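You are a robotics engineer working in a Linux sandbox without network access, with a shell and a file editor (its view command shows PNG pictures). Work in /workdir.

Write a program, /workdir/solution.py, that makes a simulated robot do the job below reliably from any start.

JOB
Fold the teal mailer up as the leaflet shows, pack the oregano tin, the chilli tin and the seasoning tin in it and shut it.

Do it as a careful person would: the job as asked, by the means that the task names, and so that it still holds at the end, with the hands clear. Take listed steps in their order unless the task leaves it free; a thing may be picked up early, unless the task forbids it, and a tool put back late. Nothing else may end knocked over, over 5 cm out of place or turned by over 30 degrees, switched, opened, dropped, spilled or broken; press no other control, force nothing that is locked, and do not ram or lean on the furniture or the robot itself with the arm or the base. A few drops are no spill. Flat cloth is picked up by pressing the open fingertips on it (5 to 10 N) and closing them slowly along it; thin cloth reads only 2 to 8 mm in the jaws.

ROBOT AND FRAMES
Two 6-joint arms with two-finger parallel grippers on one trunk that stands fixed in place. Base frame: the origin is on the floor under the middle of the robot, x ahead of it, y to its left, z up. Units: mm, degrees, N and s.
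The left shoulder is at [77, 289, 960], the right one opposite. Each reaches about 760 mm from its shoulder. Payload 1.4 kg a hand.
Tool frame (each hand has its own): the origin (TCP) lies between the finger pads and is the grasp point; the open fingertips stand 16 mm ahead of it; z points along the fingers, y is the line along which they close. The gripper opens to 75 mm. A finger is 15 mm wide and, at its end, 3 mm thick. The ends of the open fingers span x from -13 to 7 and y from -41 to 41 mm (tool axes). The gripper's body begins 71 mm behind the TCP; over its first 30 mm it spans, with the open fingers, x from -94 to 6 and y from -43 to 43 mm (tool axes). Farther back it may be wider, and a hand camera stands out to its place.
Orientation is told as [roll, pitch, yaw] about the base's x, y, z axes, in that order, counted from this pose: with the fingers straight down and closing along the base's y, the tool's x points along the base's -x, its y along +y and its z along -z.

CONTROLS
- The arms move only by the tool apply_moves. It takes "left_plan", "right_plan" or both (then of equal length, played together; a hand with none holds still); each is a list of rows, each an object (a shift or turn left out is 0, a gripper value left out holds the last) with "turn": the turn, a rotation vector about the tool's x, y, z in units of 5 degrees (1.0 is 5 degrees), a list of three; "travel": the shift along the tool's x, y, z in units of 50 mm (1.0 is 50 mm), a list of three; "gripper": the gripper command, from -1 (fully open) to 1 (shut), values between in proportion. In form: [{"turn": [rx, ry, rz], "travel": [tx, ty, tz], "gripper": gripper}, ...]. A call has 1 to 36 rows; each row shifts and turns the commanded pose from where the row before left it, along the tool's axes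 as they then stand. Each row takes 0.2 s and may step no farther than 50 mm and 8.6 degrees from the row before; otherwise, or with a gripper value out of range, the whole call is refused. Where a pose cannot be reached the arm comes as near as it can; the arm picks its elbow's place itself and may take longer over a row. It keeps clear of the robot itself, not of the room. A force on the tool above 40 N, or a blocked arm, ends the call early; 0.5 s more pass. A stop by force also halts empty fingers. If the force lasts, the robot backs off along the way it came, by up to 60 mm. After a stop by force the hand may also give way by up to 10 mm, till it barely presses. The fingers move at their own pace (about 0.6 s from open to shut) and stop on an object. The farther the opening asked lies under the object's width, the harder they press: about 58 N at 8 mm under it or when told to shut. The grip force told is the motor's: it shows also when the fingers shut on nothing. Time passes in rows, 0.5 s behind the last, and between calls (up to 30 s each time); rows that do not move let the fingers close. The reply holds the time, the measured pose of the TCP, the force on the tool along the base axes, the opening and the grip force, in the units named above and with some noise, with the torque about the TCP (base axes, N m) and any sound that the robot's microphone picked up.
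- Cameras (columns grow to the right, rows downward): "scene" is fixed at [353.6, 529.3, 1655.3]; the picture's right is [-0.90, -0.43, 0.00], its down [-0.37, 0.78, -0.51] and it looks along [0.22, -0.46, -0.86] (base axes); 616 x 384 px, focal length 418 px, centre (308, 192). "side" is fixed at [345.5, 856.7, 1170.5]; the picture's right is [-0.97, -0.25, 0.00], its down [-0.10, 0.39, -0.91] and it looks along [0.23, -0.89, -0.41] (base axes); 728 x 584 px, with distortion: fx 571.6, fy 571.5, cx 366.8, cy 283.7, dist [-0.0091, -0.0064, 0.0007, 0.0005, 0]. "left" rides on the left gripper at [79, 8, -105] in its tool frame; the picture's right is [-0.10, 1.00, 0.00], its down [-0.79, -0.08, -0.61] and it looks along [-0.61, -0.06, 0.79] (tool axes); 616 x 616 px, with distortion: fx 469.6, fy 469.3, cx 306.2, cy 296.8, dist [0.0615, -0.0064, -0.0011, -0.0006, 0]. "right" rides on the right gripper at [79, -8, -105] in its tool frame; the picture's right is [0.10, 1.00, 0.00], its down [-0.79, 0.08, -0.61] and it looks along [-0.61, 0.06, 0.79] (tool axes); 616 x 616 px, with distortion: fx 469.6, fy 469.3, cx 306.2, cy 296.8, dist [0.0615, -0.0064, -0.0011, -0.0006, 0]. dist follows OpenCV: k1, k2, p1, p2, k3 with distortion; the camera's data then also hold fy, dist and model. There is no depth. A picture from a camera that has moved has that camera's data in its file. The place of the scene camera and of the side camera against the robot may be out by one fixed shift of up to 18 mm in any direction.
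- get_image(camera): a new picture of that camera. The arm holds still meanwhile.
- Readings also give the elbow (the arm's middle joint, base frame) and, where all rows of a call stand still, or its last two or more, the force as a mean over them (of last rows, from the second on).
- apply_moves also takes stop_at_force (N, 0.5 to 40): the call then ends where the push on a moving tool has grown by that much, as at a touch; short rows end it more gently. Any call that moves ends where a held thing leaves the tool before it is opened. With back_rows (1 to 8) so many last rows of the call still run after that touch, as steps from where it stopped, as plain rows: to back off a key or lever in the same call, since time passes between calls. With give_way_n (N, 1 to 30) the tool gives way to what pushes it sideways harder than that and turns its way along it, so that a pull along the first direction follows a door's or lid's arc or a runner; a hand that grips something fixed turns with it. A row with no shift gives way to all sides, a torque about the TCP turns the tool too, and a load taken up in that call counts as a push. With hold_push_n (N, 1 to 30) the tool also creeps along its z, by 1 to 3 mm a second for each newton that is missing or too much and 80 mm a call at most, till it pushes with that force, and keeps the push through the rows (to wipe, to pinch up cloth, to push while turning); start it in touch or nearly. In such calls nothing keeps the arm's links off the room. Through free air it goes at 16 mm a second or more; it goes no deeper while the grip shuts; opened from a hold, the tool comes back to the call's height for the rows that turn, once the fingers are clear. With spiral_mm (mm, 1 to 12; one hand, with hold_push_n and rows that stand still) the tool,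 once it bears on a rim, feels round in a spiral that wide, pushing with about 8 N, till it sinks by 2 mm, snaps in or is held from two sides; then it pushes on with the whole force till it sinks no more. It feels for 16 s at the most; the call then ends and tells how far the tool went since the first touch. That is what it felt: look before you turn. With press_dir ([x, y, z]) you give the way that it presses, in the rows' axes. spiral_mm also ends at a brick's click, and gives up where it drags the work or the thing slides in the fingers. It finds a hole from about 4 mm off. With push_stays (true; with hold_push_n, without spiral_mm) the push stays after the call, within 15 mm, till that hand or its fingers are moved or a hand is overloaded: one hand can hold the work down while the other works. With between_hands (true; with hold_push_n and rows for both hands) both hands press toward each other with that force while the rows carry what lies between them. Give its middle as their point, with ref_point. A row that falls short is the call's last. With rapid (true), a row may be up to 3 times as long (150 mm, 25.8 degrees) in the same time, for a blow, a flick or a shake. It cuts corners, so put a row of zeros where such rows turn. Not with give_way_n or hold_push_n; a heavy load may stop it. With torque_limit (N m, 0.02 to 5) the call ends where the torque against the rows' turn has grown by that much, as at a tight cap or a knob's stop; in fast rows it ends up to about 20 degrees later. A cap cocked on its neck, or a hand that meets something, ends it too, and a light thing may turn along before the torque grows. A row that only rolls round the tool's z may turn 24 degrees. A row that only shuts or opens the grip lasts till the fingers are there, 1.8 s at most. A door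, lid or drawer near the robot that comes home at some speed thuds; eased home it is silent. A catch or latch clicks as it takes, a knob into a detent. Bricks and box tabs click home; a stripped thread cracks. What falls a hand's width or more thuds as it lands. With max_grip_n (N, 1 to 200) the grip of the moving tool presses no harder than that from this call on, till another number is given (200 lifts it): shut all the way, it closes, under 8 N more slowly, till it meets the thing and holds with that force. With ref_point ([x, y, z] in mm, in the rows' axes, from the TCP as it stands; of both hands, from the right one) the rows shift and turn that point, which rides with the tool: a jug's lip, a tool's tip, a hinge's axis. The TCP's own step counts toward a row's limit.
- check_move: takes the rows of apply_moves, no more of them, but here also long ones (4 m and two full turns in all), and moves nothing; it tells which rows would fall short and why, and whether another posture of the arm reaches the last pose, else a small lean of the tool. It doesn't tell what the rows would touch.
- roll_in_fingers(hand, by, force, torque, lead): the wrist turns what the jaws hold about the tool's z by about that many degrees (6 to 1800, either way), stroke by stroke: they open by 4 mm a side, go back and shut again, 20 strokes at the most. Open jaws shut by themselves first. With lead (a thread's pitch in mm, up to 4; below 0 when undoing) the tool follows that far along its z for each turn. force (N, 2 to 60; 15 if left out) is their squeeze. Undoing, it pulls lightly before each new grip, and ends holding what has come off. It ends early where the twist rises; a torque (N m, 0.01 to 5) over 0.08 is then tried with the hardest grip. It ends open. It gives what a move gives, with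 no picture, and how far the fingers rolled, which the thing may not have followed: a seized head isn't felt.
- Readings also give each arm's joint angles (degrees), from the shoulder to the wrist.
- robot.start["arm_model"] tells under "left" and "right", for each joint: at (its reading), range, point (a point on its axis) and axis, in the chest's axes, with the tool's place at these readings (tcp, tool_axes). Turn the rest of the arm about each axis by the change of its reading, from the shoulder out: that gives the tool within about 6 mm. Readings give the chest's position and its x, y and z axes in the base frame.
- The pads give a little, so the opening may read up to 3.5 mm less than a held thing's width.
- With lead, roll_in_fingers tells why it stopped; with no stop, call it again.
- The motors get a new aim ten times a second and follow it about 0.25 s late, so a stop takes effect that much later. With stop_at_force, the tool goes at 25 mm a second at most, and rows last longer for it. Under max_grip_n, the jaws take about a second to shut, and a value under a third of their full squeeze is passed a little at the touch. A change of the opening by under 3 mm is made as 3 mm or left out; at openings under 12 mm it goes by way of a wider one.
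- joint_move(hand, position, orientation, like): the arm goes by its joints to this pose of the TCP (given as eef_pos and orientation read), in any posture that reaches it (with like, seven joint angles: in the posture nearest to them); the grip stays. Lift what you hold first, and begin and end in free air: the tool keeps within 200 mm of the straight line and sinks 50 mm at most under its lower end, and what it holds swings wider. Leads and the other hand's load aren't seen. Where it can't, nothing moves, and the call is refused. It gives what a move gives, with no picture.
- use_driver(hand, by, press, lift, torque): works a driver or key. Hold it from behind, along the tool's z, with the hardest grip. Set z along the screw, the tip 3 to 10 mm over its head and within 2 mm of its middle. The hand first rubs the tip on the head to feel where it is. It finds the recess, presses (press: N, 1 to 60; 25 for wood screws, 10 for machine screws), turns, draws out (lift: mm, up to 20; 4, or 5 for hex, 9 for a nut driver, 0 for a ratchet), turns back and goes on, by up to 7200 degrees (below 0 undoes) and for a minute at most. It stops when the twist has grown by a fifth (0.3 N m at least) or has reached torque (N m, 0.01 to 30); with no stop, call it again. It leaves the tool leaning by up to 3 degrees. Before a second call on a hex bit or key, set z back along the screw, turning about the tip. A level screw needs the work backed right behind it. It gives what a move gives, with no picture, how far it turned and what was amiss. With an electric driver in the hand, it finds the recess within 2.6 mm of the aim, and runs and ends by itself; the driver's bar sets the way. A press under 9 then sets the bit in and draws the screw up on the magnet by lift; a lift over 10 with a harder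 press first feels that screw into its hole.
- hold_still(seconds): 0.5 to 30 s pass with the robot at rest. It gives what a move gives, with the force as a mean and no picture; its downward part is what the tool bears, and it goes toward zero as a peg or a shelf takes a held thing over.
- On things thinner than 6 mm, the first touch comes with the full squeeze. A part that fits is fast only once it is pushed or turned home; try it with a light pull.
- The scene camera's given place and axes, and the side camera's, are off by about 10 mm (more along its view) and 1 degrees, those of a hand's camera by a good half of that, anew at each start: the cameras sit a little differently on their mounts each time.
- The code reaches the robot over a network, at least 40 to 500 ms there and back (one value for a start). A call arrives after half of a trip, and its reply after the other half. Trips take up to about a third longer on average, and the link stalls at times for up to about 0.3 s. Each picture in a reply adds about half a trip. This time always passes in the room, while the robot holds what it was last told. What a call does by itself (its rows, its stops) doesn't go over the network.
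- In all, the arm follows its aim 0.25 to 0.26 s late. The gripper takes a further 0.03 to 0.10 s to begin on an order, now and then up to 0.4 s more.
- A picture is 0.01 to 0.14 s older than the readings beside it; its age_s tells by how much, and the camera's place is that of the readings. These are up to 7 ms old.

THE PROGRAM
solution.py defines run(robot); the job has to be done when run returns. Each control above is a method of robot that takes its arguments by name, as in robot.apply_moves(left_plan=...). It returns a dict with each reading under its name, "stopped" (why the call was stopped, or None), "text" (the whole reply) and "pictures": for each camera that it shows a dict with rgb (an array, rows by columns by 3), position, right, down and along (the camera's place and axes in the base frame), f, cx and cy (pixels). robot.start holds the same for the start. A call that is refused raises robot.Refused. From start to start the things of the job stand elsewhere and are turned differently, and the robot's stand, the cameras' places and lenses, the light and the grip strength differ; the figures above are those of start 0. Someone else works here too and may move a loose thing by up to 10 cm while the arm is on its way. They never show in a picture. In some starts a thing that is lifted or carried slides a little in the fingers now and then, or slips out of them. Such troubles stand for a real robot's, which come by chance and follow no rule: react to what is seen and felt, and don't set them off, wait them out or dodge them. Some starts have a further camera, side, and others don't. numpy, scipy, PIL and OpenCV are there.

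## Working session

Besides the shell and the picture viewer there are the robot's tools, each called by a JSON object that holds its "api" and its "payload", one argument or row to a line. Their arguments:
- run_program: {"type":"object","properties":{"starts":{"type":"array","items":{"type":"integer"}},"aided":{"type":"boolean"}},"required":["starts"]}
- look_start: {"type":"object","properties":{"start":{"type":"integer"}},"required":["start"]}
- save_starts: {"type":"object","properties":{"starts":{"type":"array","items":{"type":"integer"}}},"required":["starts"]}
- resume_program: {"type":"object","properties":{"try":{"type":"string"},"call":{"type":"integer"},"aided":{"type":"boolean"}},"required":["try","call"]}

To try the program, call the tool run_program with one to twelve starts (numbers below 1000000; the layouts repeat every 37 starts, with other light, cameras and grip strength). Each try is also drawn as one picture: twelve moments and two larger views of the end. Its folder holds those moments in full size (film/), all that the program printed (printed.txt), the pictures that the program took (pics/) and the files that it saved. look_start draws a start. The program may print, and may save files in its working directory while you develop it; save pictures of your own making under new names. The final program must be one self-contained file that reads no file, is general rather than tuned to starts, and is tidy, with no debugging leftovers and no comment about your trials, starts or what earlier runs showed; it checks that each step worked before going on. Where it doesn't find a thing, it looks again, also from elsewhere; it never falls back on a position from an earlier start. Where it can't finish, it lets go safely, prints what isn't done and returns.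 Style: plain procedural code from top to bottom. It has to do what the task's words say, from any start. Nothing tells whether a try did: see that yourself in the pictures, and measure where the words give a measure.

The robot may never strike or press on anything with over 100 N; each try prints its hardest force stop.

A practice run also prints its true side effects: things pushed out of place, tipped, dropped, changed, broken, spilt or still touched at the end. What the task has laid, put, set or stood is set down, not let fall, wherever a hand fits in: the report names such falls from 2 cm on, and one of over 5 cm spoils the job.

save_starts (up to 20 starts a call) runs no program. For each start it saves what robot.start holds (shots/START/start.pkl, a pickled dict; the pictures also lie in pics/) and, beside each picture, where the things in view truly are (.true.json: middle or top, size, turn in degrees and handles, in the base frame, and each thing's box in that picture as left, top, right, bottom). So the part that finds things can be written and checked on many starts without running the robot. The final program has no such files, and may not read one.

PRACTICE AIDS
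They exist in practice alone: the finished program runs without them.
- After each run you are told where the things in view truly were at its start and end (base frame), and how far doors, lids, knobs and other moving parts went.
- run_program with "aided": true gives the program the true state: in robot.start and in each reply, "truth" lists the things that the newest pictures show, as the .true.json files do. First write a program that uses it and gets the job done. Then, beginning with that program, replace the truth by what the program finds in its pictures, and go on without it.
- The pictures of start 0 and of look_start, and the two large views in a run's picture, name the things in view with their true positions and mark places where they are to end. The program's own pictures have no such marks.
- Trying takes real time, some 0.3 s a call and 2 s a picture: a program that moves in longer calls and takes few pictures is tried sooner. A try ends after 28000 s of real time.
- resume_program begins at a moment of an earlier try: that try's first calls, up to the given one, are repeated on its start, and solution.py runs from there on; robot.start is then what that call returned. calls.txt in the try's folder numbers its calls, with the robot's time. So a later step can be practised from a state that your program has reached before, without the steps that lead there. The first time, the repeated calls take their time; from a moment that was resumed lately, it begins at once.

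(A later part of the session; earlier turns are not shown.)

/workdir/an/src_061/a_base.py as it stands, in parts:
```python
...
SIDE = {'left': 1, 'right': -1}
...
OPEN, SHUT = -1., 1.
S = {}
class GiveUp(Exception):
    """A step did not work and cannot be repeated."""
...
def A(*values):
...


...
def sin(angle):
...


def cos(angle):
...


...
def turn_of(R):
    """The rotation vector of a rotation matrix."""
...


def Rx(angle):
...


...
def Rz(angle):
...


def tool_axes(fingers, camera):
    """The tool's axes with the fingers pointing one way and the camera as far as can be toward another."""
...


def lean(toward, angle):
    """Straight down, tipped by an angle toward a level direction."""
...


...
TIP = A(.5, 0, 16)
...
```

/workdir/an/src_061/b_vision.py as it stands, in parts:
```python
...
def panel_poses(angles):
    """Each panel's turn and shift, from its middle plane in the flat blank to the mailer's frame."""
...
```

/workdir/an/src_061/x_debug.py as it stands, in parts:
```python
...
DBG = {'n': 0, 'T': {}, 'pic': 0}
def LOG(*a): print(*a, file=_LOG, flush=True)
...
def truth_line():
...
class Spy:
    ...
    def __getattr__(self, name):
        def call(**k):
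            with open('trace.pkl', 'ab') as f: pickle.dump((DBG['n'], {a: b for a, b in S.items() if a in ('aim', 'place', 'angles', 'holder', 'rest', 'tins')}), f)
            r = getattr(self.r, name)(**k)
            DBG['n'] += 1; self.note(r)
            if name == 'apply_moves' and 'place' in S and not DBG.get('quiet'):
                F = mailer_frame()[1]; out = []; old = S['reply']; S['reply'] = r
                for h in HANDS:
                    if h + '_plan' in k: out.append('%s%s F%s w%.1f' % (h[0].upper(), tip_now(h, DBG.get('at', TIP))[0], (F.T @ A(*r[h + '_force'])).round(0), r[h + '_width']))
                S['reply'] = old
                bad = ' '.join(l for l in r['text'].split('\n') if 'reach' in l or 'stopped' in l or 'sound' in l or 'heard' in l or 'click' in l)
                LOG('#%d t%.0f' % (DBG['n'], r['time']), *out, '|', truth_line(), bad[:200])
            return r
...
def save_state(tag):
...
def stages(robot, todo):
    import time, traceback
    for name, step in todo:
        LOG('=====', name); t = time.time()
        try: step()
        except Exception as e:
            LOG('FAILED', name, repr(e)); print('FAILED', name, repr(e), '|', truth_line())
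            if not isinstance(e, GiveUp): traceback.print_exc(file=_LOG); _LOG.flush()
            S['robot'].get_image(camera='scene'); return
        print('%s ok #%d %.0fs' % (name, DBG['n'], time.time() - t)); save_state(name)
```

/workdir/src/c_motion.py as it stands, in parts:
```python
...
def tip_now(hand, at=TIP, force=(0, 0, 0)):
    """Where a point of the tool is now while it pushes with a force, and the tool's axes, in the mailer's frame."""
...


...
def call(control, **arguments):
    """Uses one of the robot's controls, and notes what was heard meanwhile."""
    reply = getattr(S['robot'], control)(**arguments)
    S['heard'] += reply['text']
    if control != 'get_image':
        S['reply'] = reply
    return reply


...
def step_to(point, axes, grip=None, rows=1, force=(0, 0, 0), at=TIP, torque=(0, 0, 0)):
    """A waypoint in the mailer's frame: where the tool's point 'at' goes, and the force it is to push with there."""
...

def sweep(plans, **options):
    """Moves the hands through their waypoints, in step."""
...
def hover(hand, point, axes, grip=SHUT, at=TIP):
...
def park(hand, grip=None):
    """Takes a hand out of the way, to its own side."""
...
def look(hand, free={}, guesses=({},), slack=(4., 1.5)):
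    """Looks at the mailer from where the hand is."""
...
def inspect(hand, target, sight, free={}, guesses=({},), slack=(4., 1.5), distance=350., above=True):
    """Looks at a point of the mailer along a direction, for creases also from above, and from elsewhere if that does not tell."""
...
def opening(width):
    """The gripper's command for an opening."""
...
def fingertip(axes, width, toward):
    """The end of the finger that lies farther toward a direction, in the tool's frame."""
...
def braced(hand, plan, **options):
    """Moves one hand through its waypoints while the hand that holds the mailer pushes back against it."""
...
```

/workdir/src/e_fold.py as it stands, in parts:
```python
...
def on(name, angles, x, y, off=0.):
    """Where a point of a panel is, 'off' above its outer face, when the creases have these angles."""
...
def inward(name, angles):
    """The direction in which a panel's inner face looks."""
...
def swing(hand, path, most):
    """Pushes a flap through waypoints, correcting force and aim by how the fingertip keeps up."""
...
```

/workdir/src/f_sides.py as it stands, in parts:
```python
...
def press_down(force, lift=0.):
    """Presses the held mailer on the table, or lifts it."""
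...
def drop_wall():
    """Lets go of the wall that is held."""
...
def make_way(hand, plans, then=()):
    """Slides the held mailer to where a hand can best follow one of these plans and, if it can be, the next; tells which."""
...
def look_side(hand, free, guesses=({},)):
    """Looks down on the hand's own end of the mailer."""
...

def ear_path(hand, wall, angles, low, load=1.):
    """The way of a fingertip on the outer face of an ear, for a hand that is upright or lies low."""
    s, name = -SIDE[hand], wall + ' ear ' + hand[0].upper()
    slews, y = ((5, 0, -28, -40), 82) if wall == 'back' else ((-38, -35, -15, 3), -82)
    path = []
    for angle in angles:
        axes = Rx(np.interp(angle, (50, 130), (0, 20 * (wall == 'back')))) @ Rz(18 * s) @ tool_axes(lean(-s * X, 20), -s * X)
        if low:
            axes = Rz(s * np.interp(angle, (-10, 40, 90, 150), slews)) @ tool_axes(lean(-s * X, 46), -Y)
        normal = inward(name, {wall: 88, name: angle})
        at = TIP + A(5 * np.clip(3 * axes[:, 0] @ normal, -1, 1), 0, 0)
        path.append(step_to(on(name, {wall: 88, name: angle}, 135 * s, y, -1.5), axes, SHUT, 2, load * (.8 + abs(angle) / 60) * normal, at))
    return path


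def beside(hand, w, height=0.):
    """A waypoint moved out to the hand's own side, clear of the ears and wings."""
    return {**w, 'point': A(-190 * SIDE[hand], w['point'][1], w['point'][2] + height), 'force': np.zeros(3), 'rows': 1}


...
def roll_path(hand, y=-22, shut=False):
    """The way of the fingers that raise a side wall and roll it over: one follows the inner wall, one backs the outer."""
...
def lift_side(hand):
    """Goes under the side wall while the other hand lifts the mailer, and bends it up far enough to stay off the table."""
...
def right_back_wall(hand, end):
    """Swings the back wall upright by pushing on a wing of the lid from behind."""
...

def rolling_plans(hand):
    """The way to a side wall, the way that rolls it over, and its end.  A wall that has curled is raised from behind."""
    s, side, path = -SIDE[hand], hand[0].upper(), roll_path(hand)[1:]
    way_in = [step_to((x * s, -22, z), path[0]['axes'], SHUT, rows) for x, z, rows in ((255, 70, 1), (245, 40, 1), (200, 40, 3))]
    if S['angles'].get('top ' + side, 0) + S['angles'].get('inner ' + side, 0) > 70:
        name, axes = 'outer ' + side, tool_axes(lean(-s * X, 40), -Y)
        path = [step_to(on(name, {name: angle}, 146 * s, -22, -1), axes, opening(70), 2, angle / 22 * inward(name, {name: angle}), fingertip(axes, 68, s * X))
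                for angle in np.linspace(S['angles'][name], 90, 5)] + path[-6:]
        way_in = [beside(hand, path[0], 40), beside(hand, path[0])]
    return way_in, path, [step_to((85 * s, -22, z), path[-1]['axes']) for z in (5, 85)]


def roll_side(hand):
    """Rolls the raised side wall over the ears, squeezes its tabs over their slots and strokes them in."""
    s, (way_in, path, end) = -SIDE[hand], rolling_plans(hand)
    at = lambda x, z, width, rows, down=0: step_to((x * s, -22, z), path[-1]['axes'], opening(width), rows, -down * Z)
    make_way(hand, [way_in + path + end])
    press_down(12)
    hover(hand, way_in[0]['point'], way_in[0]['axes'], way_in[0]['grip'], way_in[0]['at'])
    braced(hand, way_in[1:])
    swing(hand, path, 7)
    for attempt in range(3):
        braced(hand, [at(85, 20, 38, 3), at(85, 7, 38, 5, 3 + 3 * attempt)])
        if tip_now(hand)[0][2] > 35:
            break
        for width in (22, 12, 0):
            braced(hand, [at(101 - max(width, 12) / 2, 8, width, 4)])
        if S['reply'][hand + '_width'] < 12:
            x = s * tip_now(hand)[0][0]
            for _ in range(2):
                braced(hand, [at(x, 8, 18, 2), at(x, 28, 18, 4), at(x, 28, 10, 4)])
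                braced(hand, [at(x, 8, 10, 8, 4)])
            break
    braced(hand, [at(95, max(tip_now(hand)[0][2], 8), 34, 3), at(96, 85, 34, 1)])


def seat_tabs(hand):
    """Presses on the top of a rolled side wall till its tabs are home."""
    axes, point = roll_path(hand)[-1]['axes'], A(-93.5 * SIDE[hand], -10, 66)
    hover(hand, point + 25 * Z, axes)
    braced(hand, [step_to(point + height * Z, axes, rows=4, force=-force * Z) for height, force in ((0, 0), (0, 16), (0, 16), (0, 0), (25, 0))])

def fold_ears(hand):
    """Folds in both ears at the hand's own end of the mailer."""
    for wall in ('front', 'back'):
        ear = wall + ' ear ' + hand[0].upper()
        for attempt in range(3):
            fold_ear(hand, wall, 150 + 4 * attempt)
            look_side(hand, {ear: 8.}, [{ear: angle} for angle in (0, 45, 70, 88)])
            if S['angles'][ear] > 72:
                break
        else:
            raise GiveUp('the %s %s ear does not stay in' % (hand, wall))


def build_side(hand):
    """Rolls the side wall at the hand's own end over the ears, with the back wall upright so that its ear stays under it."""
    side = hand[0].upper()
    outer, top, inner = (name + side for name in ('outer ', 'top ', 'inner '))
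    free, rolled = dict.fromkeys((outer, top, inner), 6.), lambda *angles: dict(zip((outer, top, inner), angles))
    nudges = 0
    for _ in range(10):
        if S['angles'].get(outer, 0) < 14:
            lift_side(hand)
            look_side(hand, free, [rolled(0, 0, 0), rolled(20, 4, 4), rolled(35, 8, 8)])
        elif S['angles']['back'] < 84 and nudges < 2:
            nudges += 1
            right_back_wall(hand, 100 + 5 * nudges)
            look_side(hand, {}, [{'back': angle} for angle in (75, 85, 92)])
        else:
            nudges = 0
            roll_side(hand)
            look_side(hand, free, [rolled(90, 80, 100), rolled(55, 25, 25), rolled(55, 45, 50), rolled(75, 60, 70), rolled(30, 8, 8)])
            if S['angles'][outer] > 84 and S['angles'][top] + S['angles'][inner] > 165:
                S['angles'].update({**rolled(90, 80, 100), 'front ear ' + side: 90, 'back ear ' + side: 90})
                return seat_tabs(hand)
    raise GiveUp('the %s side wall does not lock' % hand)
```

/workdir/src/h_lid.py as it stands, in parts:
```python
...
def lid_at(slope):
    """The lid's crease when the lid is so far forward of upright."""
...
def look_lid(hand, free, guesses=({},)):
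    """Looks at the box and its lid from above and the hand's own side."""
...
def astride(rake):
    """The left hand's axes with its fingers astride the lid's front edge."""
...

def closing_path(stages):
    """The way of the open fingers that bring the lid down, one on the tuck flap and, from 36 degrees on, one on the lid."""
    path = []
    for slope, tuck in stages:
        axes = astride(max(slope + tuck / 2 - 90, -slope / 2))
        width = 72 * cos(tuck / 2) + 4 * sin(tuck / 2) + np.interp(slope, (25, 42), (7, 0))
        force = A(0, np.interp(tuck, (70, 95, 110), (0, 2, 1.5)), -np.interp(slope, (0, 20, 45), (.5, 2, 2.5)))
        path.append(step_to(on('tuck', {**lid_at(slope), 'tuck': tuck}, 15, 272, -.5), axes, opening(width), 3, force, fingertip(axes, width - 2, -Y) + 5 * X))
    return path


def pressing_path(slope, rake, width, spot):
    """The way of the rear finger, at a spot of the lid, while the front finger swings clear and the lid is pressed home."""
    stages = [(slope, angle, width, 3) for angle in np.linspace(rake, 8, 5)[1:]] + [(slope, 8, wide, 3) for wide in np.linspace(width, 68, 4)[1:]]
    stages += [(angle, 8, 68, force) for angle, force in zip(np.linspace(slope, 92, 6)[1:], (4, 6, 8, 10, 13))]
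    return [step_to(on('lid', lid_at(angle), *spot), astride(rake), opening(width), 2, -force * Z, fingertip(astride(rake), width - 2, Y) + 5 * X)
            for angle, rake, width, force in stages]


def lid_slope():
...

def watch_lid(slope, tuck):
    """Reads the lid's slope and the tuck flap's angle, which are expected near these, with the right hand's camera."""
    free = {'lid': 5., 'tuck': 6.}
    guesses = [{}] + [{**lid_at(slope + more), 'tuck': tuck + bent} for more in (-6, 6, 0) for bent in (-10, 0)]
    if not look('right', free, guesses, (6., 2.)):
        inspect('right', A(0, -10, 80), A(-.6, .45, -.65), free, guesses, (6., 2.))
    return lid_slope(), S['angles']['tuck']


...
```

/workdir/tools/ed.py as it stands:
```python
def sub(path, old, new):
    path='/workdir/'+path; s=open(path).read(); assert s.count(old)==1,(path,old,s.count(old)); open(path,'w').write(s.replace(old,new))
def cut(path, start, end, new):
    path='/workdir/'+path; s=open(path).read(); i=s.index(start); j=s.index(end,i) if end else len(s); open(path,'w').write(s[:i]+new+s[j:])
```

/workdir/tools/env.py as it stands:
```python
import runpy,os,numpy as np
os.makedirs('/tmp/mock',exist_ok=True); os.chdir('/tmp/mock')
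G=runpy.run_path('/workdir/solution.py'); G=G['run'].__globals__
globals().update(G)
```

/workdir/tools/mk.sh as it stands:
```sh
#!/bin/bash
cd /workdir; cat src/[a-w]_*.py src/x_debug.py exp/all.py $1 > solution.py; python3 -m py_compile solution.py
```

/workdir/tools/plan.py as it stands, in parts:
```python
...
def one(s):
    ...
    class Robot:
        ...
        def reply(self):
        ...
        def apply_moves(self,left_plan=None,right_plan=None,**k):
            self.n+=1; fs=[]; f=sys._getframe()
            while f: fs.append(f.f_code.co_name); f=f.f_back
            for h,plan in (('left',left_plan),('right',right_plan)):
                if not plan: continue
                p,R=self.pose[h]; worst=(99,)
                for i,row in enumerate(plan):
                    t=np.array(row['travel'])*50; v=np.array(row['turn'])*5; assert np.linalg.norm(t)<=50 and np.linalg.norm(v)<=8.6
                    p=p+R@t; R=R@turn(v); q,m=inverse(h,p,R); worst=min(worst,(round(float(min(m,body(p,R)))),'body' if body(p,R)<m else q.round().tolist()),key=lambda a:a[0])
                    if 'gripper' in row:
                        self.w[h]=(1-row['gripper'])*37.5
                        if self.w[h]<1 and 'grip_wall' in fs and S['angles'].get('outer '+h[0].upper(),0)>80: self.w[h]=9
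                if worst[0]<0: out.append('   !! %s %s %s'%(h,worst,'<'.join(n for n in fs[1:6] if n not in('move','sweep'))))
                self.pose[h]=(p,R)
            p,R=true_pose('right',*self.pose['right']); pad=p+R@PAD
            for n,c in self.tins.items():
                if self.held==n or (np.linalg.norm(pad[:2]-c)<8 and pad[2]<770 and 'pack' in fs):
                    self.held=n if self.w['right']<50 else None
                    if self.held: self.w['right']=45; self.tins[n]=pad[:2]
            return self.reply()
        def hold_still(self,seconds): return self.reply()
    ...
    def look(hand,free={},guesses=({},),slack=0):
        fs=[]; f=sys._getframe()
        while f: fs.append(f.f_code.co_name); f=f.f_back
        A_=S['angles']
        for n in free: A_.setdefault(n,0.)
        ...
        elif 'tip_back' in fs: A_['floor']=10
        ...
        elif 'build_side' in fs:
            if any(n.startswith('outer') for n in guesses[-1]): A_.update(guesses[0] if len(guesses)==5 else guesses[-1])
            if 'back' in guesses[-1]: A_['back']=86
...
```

```bash
cd /workdir && cat > /tmp/e.py <<'P'
exec(open('/workdir/tools/ed.py').read())
C,F,H='src/c_motion.py','src/f_sides.py','src/h_lid.py'
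cut(F,"def ear_path(","def beside(",'''# The hand's rake, slew and slant at -10, 40, 90 and 150 degrees of an ear, when it is upright and when it lies low.
EAR_POSTURES = {'front': ([(0, 18, 20)] * 4, [(0, -38, 46), (0, -35, 46), (0, -15, 46), (0, 3, 46)]),
                'back': ([(12, 18, 28), (6, 14, 28), (14, 10, 24), (22, 0, 12)], [(0, 5, 46), (0, 0, 46), (3, -28, 46), (22, -35, 28)])}


def ear_path(hand, wall, angles, low, load=1.):
    """The way of a fingertip on the outer face of an ear."""
    s, name = -SIDE[hand], wall + ' ear ' + hand[0].upper()
    path = []
    for angle in angles:
        rake, slew, slant = (np.interp(angle, (-10, 40, 90, 150), column) for column in zip(*EAR_POSTURES[wall][low]))
        axes = Rx(rake) @ Rz(s * slew) @ tool_axes(lean(-s * X, slant), -Y if low else -s * X)
        normal = inward(name, {wall: 88, name: angle})
        point = on(name, {wall: 88, name: angle}, 135 * s, 82 if wall == 'back' else -82, -1.5)
        path.append(step_to(point, axes, SHUT, 2, load * (.8 + abs(angle) / 60) * normal, TIP + 5 * X * np.clip(3 * axes[:, 0] @ normal, -1, 1)))
    return path


''')
cut(F,"def rolling_plans(","def fold_ears(",'''def rolling_plans(hand):
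    """The way to a side wall, the way that rolls it over, and its end.  A wall that has curled is raised from behind."""
    s, side, path = -SIDE[hand], hand[0].upper(), roll_path(hand)[1:]
    way_in = [step_to((x * s, -22, z), path[0]['axes'], SHUT, rows) for x, z, rows in ((255, 70, 1), (245, 40, 1), (200, 40, 3))]
    end = [step_to((85 * s, -22, z), path[-1]['axes'], opening(38)) for z in (5, 85)]
    if S['angles'].get('outer ' + side, 0) > 75:
        return end[1:] * 2, [], end
    if S['angles'].get('top ' + side, 0) + S['angles'].get('inner ' + side, 0) > 70:
        name, axes = 'outer ' + side, tool_axes(lean(-s * X, 40), -Y)
        path = [step_to(on(name, {name: angle}, 146 * s, -22, -1), axes, opening(70), 2, angle / 22 * inward(name, {name: angle}), fingertip(axes, 68, s * X))
                for angle in np.linspace(S['angles'][name], 90, 5)] + path[-6:]
        way_in = [beside(hand, path[0], 40), beside(hand, path[0])]
    return way_in, path, end


def tabs_home():
    return S['heard'].count('click') > 1


def roll_side(hand):
    """Rolls the raised side wall over the ears, squeezes its tabs over their slots and strokes them in."""
    s, (way_in, path, end) = -SIDE[hand], rolling_plans(hand)
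    at = lambda x, z, width, rows, down=0: step_to((x * s, -22, z), end[0]['axes'], opening(width), rows, -down * Z)
    make_way(hand, [way_in + path + end])
    press_down(12)
    hover(hand, way_in[0]['point'], way_in[0]['axes'], way_in[0]['grip'], way_in[0]['at'])
    braced(hand, way_in[1:])
    swing(hand, path, 7)
    for attempt in range(3):
        braced(hand, [at(85, 20, 38, 3), at(85, 7, 38, 5, 3 + 3 * attempt)])
        if tip_now(hand)[0][2] > 35:
            break
        for width in (22, 12, 0):
            braced(hand, [at(101 - max(width, 12) / 2, 8, width, 4)])
        if S['reply'][hand + '_width'] < 12:
            x = s * tip_now(hand)[0][0]
            for _ in range(3):
                if not tabs_home():
                    braced(hand, [at(x, 8, 18, 2), at(x, 28, 18, 4), at(x, 28, 10, 4)])
                    braced(hand, [at(x, 8, 10, 8, 4)])
            break
    braced(hand, [at(95, max(tip_now(hand)[0][2], 8), 34, 3)])
    braced(hand, [at(96, 85, 34, 1)])


def seat_tabs(hand):
    """Presses on the top of a rolled side wall till its tabs are home."""
    axes, point = roll_path(hand)[-1]['axes'], A(-93.5 * SIDE[hand], -10, 66)
    hover(hand, point + 25 * Z, axes)
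    braced(hand, [step_to(point + height * Z, axes, rows=4, force=-force * Z) for height, force in ((0, 0), (0, 16), (0, 16), (0, 0), (25, 0))])


''')
cut(F,"def build_side(",None,'''def build_side(hand):
    """Rolls the side wall at the hand's own end over the ears, with the back wall upright so that its ear stays under it."""
    side = hand[0].upper()
    outer, top, inner = (name + side for name in ('outer ', 'top ', 'inner '))
    free, rolled = dict.fromkeys((outer, top, inner), 6.), lambda *angles: dict(zip((outer, top, inner), angles))
    S['heard'], nudges, seatings = '', 0, 0
    for _ in range(12):
        if S['angles'].get(outer, 0) < 14:
            lift_side(hand)
            look_side(hand, free, [rolled(0, 0, 0), rolled(20, 4, 4), rolled(35, 8, 8)])
        elif S['angles']['back'] < 84 and nudges < 2:
            nudges += 1
            right_back_wall(hand, 100 + 5 * nudges)
            look_side(hand, {}, [{'back': angle} for angle in (75, 85, 92)])
        else:
            nudges = 0
            roll_side(hand)
            if not tabs_home():
                look_side(hand, free, [rolled(90, 80, 100), rolled(55, 25, 25), rolled(55, 45, 50), rolled(30, 8, 8)])
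            if tabs_home() or S['angles'][outer] > 75:
                S['angles'].update({**rolled(90, 80, 100), 'front ear ' + side: 90, 'back ear ' + side: 90})
                seat_tabs(hand)
                seatings += 1
                if tabs_home() or seatings > 2:
                    return
    raise GiveUp('the %s side wall does not lock' % hand)
''')
cut(H,"def closing_path(","def pressing_path(",'''def closing_path(stages):
    """The way of the open fingers that bring the lid down, one on the tuck flap and one, but for a gap, on the lid."""
    path = []
    for slope, tuck, gap in stages:
        axes = astride(max(slope + tuck / 2 - 90, -slope / 2))
        width = 72 * cos(tuck / 2) + 4 * sin(tuck / 2) + gap
        force = A(0, np.interp(tuck, (70, 95, 110), (0, 2, 1.5)), -np.interp(slope, (0, 20, 45), (.5, 2, 2.5)))
        path.append(step_to(on('tuck', {**lid_at(slope), 'tuck': tuck}, 15, 272, -.5), axes, opening(width), 3, force, fingertip(axes, width - 2, -Y) + 5 * X))
    return path


''')
cut(H,"def watch_lid(",None,'''def see_lid(guesses, doubt):
    """Reads the lid's slope and the tuck flap's angle from the right, where the hand is out of the left arm's way."""
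    inspect('right', A(0, -10, 80), A(-.72, .36, -.6), {'lid': doubt, 'tuck': doubt}, guesses, (8., 3.), 375., False)


def watch_lid(slope, tuck):
    """Reads the lid's slope and the tuck flap's angle, which are expected near these."""
    guesses = [{}] + [{**lid_at(slope + more), 'tuck': tuck + bent} for more in (-6, 8, 0) for bent in (-30, -12, 0)]
    if not look('right', {'lid': 6., 'tuck': 6.}, guesses, (8., 3.)):
        see_lid(guesses, 6.)


def tuck_in():
    """Brings the lid down between open fingers; gives the last waypoint and whether the tuck flap has entered the box."""
    slope, tuck = lid_slope(), S['angles']['tuck']
    end = np.clip(slope + 24, 36, max(54, slope + 4))
    stages = [(slope + (end - slope) * k / 5, tuck + bent, gap) for k, (bent, gap) in enumerate(((1, 7), (2, 7), (5, 7), (8, 7), (13, 6), (16, 2.5)))]
    path = closing_path(stages)
    hover('left', path[0]['point'] + 25 * Z, path[0]['axes'], path[0]['grip'], path[0]['at'])
    swing('left', path, 6)
    S['angles'].update(**lid_at(end), tuck=stages[-1][1])
    see_lid([lid_at(end - less) for less in (16, 8, 0)], 8.)
    save_state('m')
    aim = A(lid_slope(), S['angles']['tuck'], 0)
    for goal in [A(42, 90)] + [A(50, 115)] * 3 + [A(67, 115)] * 2:
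        lack = goal - (lid_slope(), S['angles']['tuck'])
        if lid_slope() < 25 or goal[0] > 60 and lack[1] > 9:
            break
        if lack[0] > 2.5 or lack[1] > 3:
            more = A(*lack.clip(0), 0)
            path = closing_path(np.linspace(aim, aim + more, int(lack.max() / 8) + 2)[1:])
            aim = aim + more
            if not sweep({'left': path}):
                park('right')
                sweep({'left': path[-1:]})
            watch_lid(*np.maximum(goal, goal - lack))
    _, y, z = on('tuck', {}, 0, 292)
    LOG('tuck tip %.1f %.1f' % (y, z))
    return path[-1], y > -58 and z < 60


def shut_lid():
    """Brings the lid down with its wings and tuck flap inside the walls, and presses it home."""
    start = closing_path([(lid_slope(), S['angles']['tuck'], 7)])[0]
    make_way('left', [[{**start, 'point': start['point'] + 25 * Z}] + closing_path([(20, 65, 7), (36, 75, 2), (50, 115, 0), (67, 115, 0)]) + pressing_path(67, 35, 40, (15, 200))])
    drop_wall()
    park('right')
    look_lid('left', {'tuck': 5., 'wing L': 3., 'wing R': 3.})
    for attempt in range(5):
        if lid_slope() < 66:
            w, entered = tuck_in()
            width = 37.5 * (1 - w['grip'])
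            turned, shift = panel_poses(S['angles'])['lid']
            spot = (tip_now('left', fingertip(w['axes'], width - 2, Y) + 5 * X, w['force'])[0] - shift) @ turned
            path = pressing_path(lid_slope(), turn_of(w['axes'] @ astride(0).T)[0], width, (*spot[:2], -.5)) if entered else [{**w, 'grip': OPEN}]
            save_state('n')
        else:
            path = pressing_path(lid_slope(), 8, 68, (15, 200, -.5))[6:]
            hover('left', path[0]['point'] + 25 * Z, path[0]['axes'], path[0]['grip'], path[0]['at'])
        sweep({'left': path[:7]})
        if len(path) > 7:
            sweep({'left': path[7:]})
        if len(path) > 1:
            call('hold_still', seconds=12)
        sweep({'left': [{**path[-1], 'force': np.zeros(3), 'point': path[-1]['point'] + height * Z, 'rows': 5} for height in (6, 100)]})
        park('left')
        see_lid([{**lid_at(slope), 'tuck': tuck} for slope, tuck in ((15, 60), (30, 62), (45, 65), (72, 100), (82, 94), (90, 90))], 7.)
        park('right')
        if lid_slope() > 87:
            return
    raise GiveUp('the lid does not shut')
''')
D='src/x_debug.py'
sub(D,"            r = getattr(self.r, name)(**k)\n","            t = __import__('time').time(); r = getattr(self.r, name)(**k); DBG['wait'] = DBG.get('wait', 0) + __import__('time').time() - t\n")
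sub(D,"print('%s ok #%d %.0fs' % (name, DBG['n'], time.time() - t)); save_state(name)","LOG('OK %s #%d %.0fs wait %.0f cpu %.0f' % (name, DBG['n'], time.time() - t, DBG.get('wait', 0), time.process_time())); save_state(name)\n    print('DONE', truth_line())")
sub(D,"            return r\n","            elif 'heard' in r['text']: LOG('#%d' % DBG['n'], name, [l for l in r['text'].split('\\n') if 'heard' in l])\n            return r\n")
P='tools/plan.py'
sub(P,"len(guesses)==5","len(guesses)==4")
P
python3 /tmp/e.py; tools/mk.sh exp/full.py; python3 /tmp/c.py | head -36 | awk '/lid -/{print} !/lid -/{print $1,$3,$6,$10,$14}' | paste -sd' ' | fold -w 220; time OMP_NUM_THREADS=1 python3 tools/plan.py 12 5 0 3 | grep -v '^='
```

```text
lid -17 low 0 -38 '28(24)', '16(17)', '6(5)', '88(5)', -5 '48(24)', '26(16)', '1(5)', '81(5)', 30 '58(24)', '21(16)', '5(5)', '63(5)', 60 '53(0)', '15(16)', '10(5)', '41(5)', 90 '47(0)', '22(16)', '12(0)', '20(5)', 110 '
42(16)', '26(13)', '11(0)', '13(5)', 130 '35(16)', '24(13)', '11(0)', '22(5)', 150 '29(16)', '23(13)', '11(0)', '20(18)', lid -17 low 1 -38 '62(0)', '21(16)', '14(5)', '101(0)', -5 '66(0)', '22(16)', '3(0)', '89(0)', 30 
'62(1)', '22(13)', '10(0)', '68(0)', 60 '55(1)', '18(13)', '14(0)', '45(0)', 90 '48(1)', '23(10)', '17(0)', '21(0)', 110 '38(1)', '11(10)', '17(0)', '8(5)', 130 '29(1)', '14(10)', '16(1)', '6(7)', 150 '24(1)', '18(10)', 
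'12(1)', '13(7)', lid -5 low 0 -38 '8(24)', '4(24)', '6(5)', '88(5)', -5 '30(24)', '19(24)', '1(5)', '81(5)', 30 '38(24)', '23(16)', '5(5)', '63(5)', 60 '52(24)', '10(16)', '10(5)', '41(5)', 90 '45(16)', '12(16)', '12(0)
', '20(5)', 110 '35(16)', '18(13)', '11(0)', '13(5)', 130 '26(16)', '15(13)', '11(0)', '22(5)', 150 '19(16)', '15(13)', '11(0)', '20(18)', lid -5 low 1 -38 '63(0)', '30(16)', '14(5)', '101(0)', -5 '66(0)', '25(16)', '3(0
)', '89(0)', 30 '62(1)', '22(16)', '10(0)', '68(0)', 60 '55(1)', '15(13)', '14(0)', '45(0)', 90 '48(1)', '21(13)', '17(0)', '21(0)', 110 '37(1)', '3(10)', '17(0)', '8(5)', 130 '29(1)', '1(10)', '16(1)', '6(7)', 150 '21(1
0)', '4(10)', '12(1)', '13(7)',/workdir/solution.py:559: RuntimeWarning: invalid value encountered in scalar divide
  size = int(np.ceil(total / np.ceil(total / 36)))
/workdir/solution.py:559: RuntimeWarning: invalid value encountered in scalar divide
  size = int(np.ceil(total / np.ceil(total / 36)))
multiprocessing.pool.RemoteTraceback: 
"""
Traceback (most recent call last):
  File "/workdir/tools/plan.py", line 67, in one
    try: step()
         ~~~~^^
  File "/workdir/solution.py", line 2039, in <lambda>
    ('gripF', lambda: take_hold('front', ('left', 'upright'))), ('earsR', lambda: fold_ears('right')), ('sideR', lambda: build_side('right')), ('gripR', lambda: grip_wall('right', 'side')),
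                                                                                                                         ~~~~~~~~~~^^^^^^^^^
  File "/workdir/solution.py", line 1582, in build_side
    roll_side(hand)
    ~~~~~~~~~^^^^^^
  File "/workdir/solution.py", line 1528, in roll_side
    swing(hand, path, 7)
    ~~~~~^^^^^^^^^^^^^^^
  File "/workdir/tools/plan.py", line 61, in <lambda>
    swing=lambda hand,path,most:braced(hand,path))
                                ~~~~~~^^^^^^^^^^^
  File "/workdir/solution.py", line 867, in braced
    return sweep({hand: plan, **({OTHER[hand]: [against(w) for w in plan]} if 'holder' in S else {})}, **options)
  File "/workdir/solution.py", line 587, in sweep
    return move({h: [(*bearing(h, *in_room(w['point'], w['axes'], w['at']), F @ w['force'], w['at'], True, F @ w['torque']), w['grip'], w['rows'])
  File "/workdir/solution.py", line 559, in move
    size = int(np.ceil(total / np.ceil(total / 36)))
ValueError: cannot convert float NaN to integer
"""

The above exception was the direct cause of the following exception:

Traceback (most recent call last):
  File "/workdir/tools/plan.py", line 72, in <module>
    for t in p.map(one,list(map(int,sys.argv[1:]))): print(t)
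             ~~~~~^^^^^^^^^^^^^^^^^^^^^^^^^^^^^^^^^
ValueError: cannot convert float NaN to integer

real	1m13.657s
user	2m8.351s
sys	0m7.090s
```

```bash
cd /workdir && python3 - <<'P'
exec(open('/workdir/tools/ed.py').read())
sub('tools/plan.py',"""                    if self.held: self.w['right']=45; self.tins[n]=pad[:2]
            return self.reply()""","""                    if self.held: self.w['right']=45; self.tins[n]=pad[:2]
            return dict(self.reply(),text='click'*('roll_side' in fs))""")
P
time OMP_NUM_THREADS=1 python3 tools/plan.py 12 5 0 3 | grep -v '^=' | grep -v 'make_way.* 1[0-9]\.[0-9] \|grasp'
```

```text
#### 12 edge 242 start [395.  60. -11.]
make_way right 0 [395.  30. -95.] 7.8 grip_wall
calls 290
#### 5 edge 207 start [410. 180.  -4.]
   fly left size 110 lack 9 ends [35.8 62.8] ['hover', 'raise_back_wall', 'one']
   fly left size 110 lack 9 ends [48.5 48.4] ['survey', 'inspect', 'raise_back_wall']
make_way left 0 [410. 165. -95.] 7.6 fold_ear
make_way right 0 [395.  30. -95.] 7.8 grip_wall
calls 291
#### 0 edge 242 start [425. 165.  -4.]
   !! right (-7, 'body') call<fly<park<one
make_way left 0 [410. 165. -95.] 7.6 fold_ear
make_way right 0 [395.  30. -95.] 7.8 grip_wall
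calls 280
#### 3 edge 137 start [410. 180.  -4.]
   fly left size 110 lack 9 ends [35.8 62.8] ['hover', 'raise_back_wall', 'one']
   fly left size 110 lack 9 ends [48.5 48.4] ['survey', 'inspect', 'raise_back_wall']
calls 312
real	2m57.910s
user	5m11.290s
sys	0m19.443s
```

```bash
cd /workdir; df -h /workdir | tail -1; free -g | head -2
```

```text
/dev/vda        252G  2.0G   80G   3% /
               total        used        free      shared  buff/cache   available
Mem:               3           0           3           0           0           3
```

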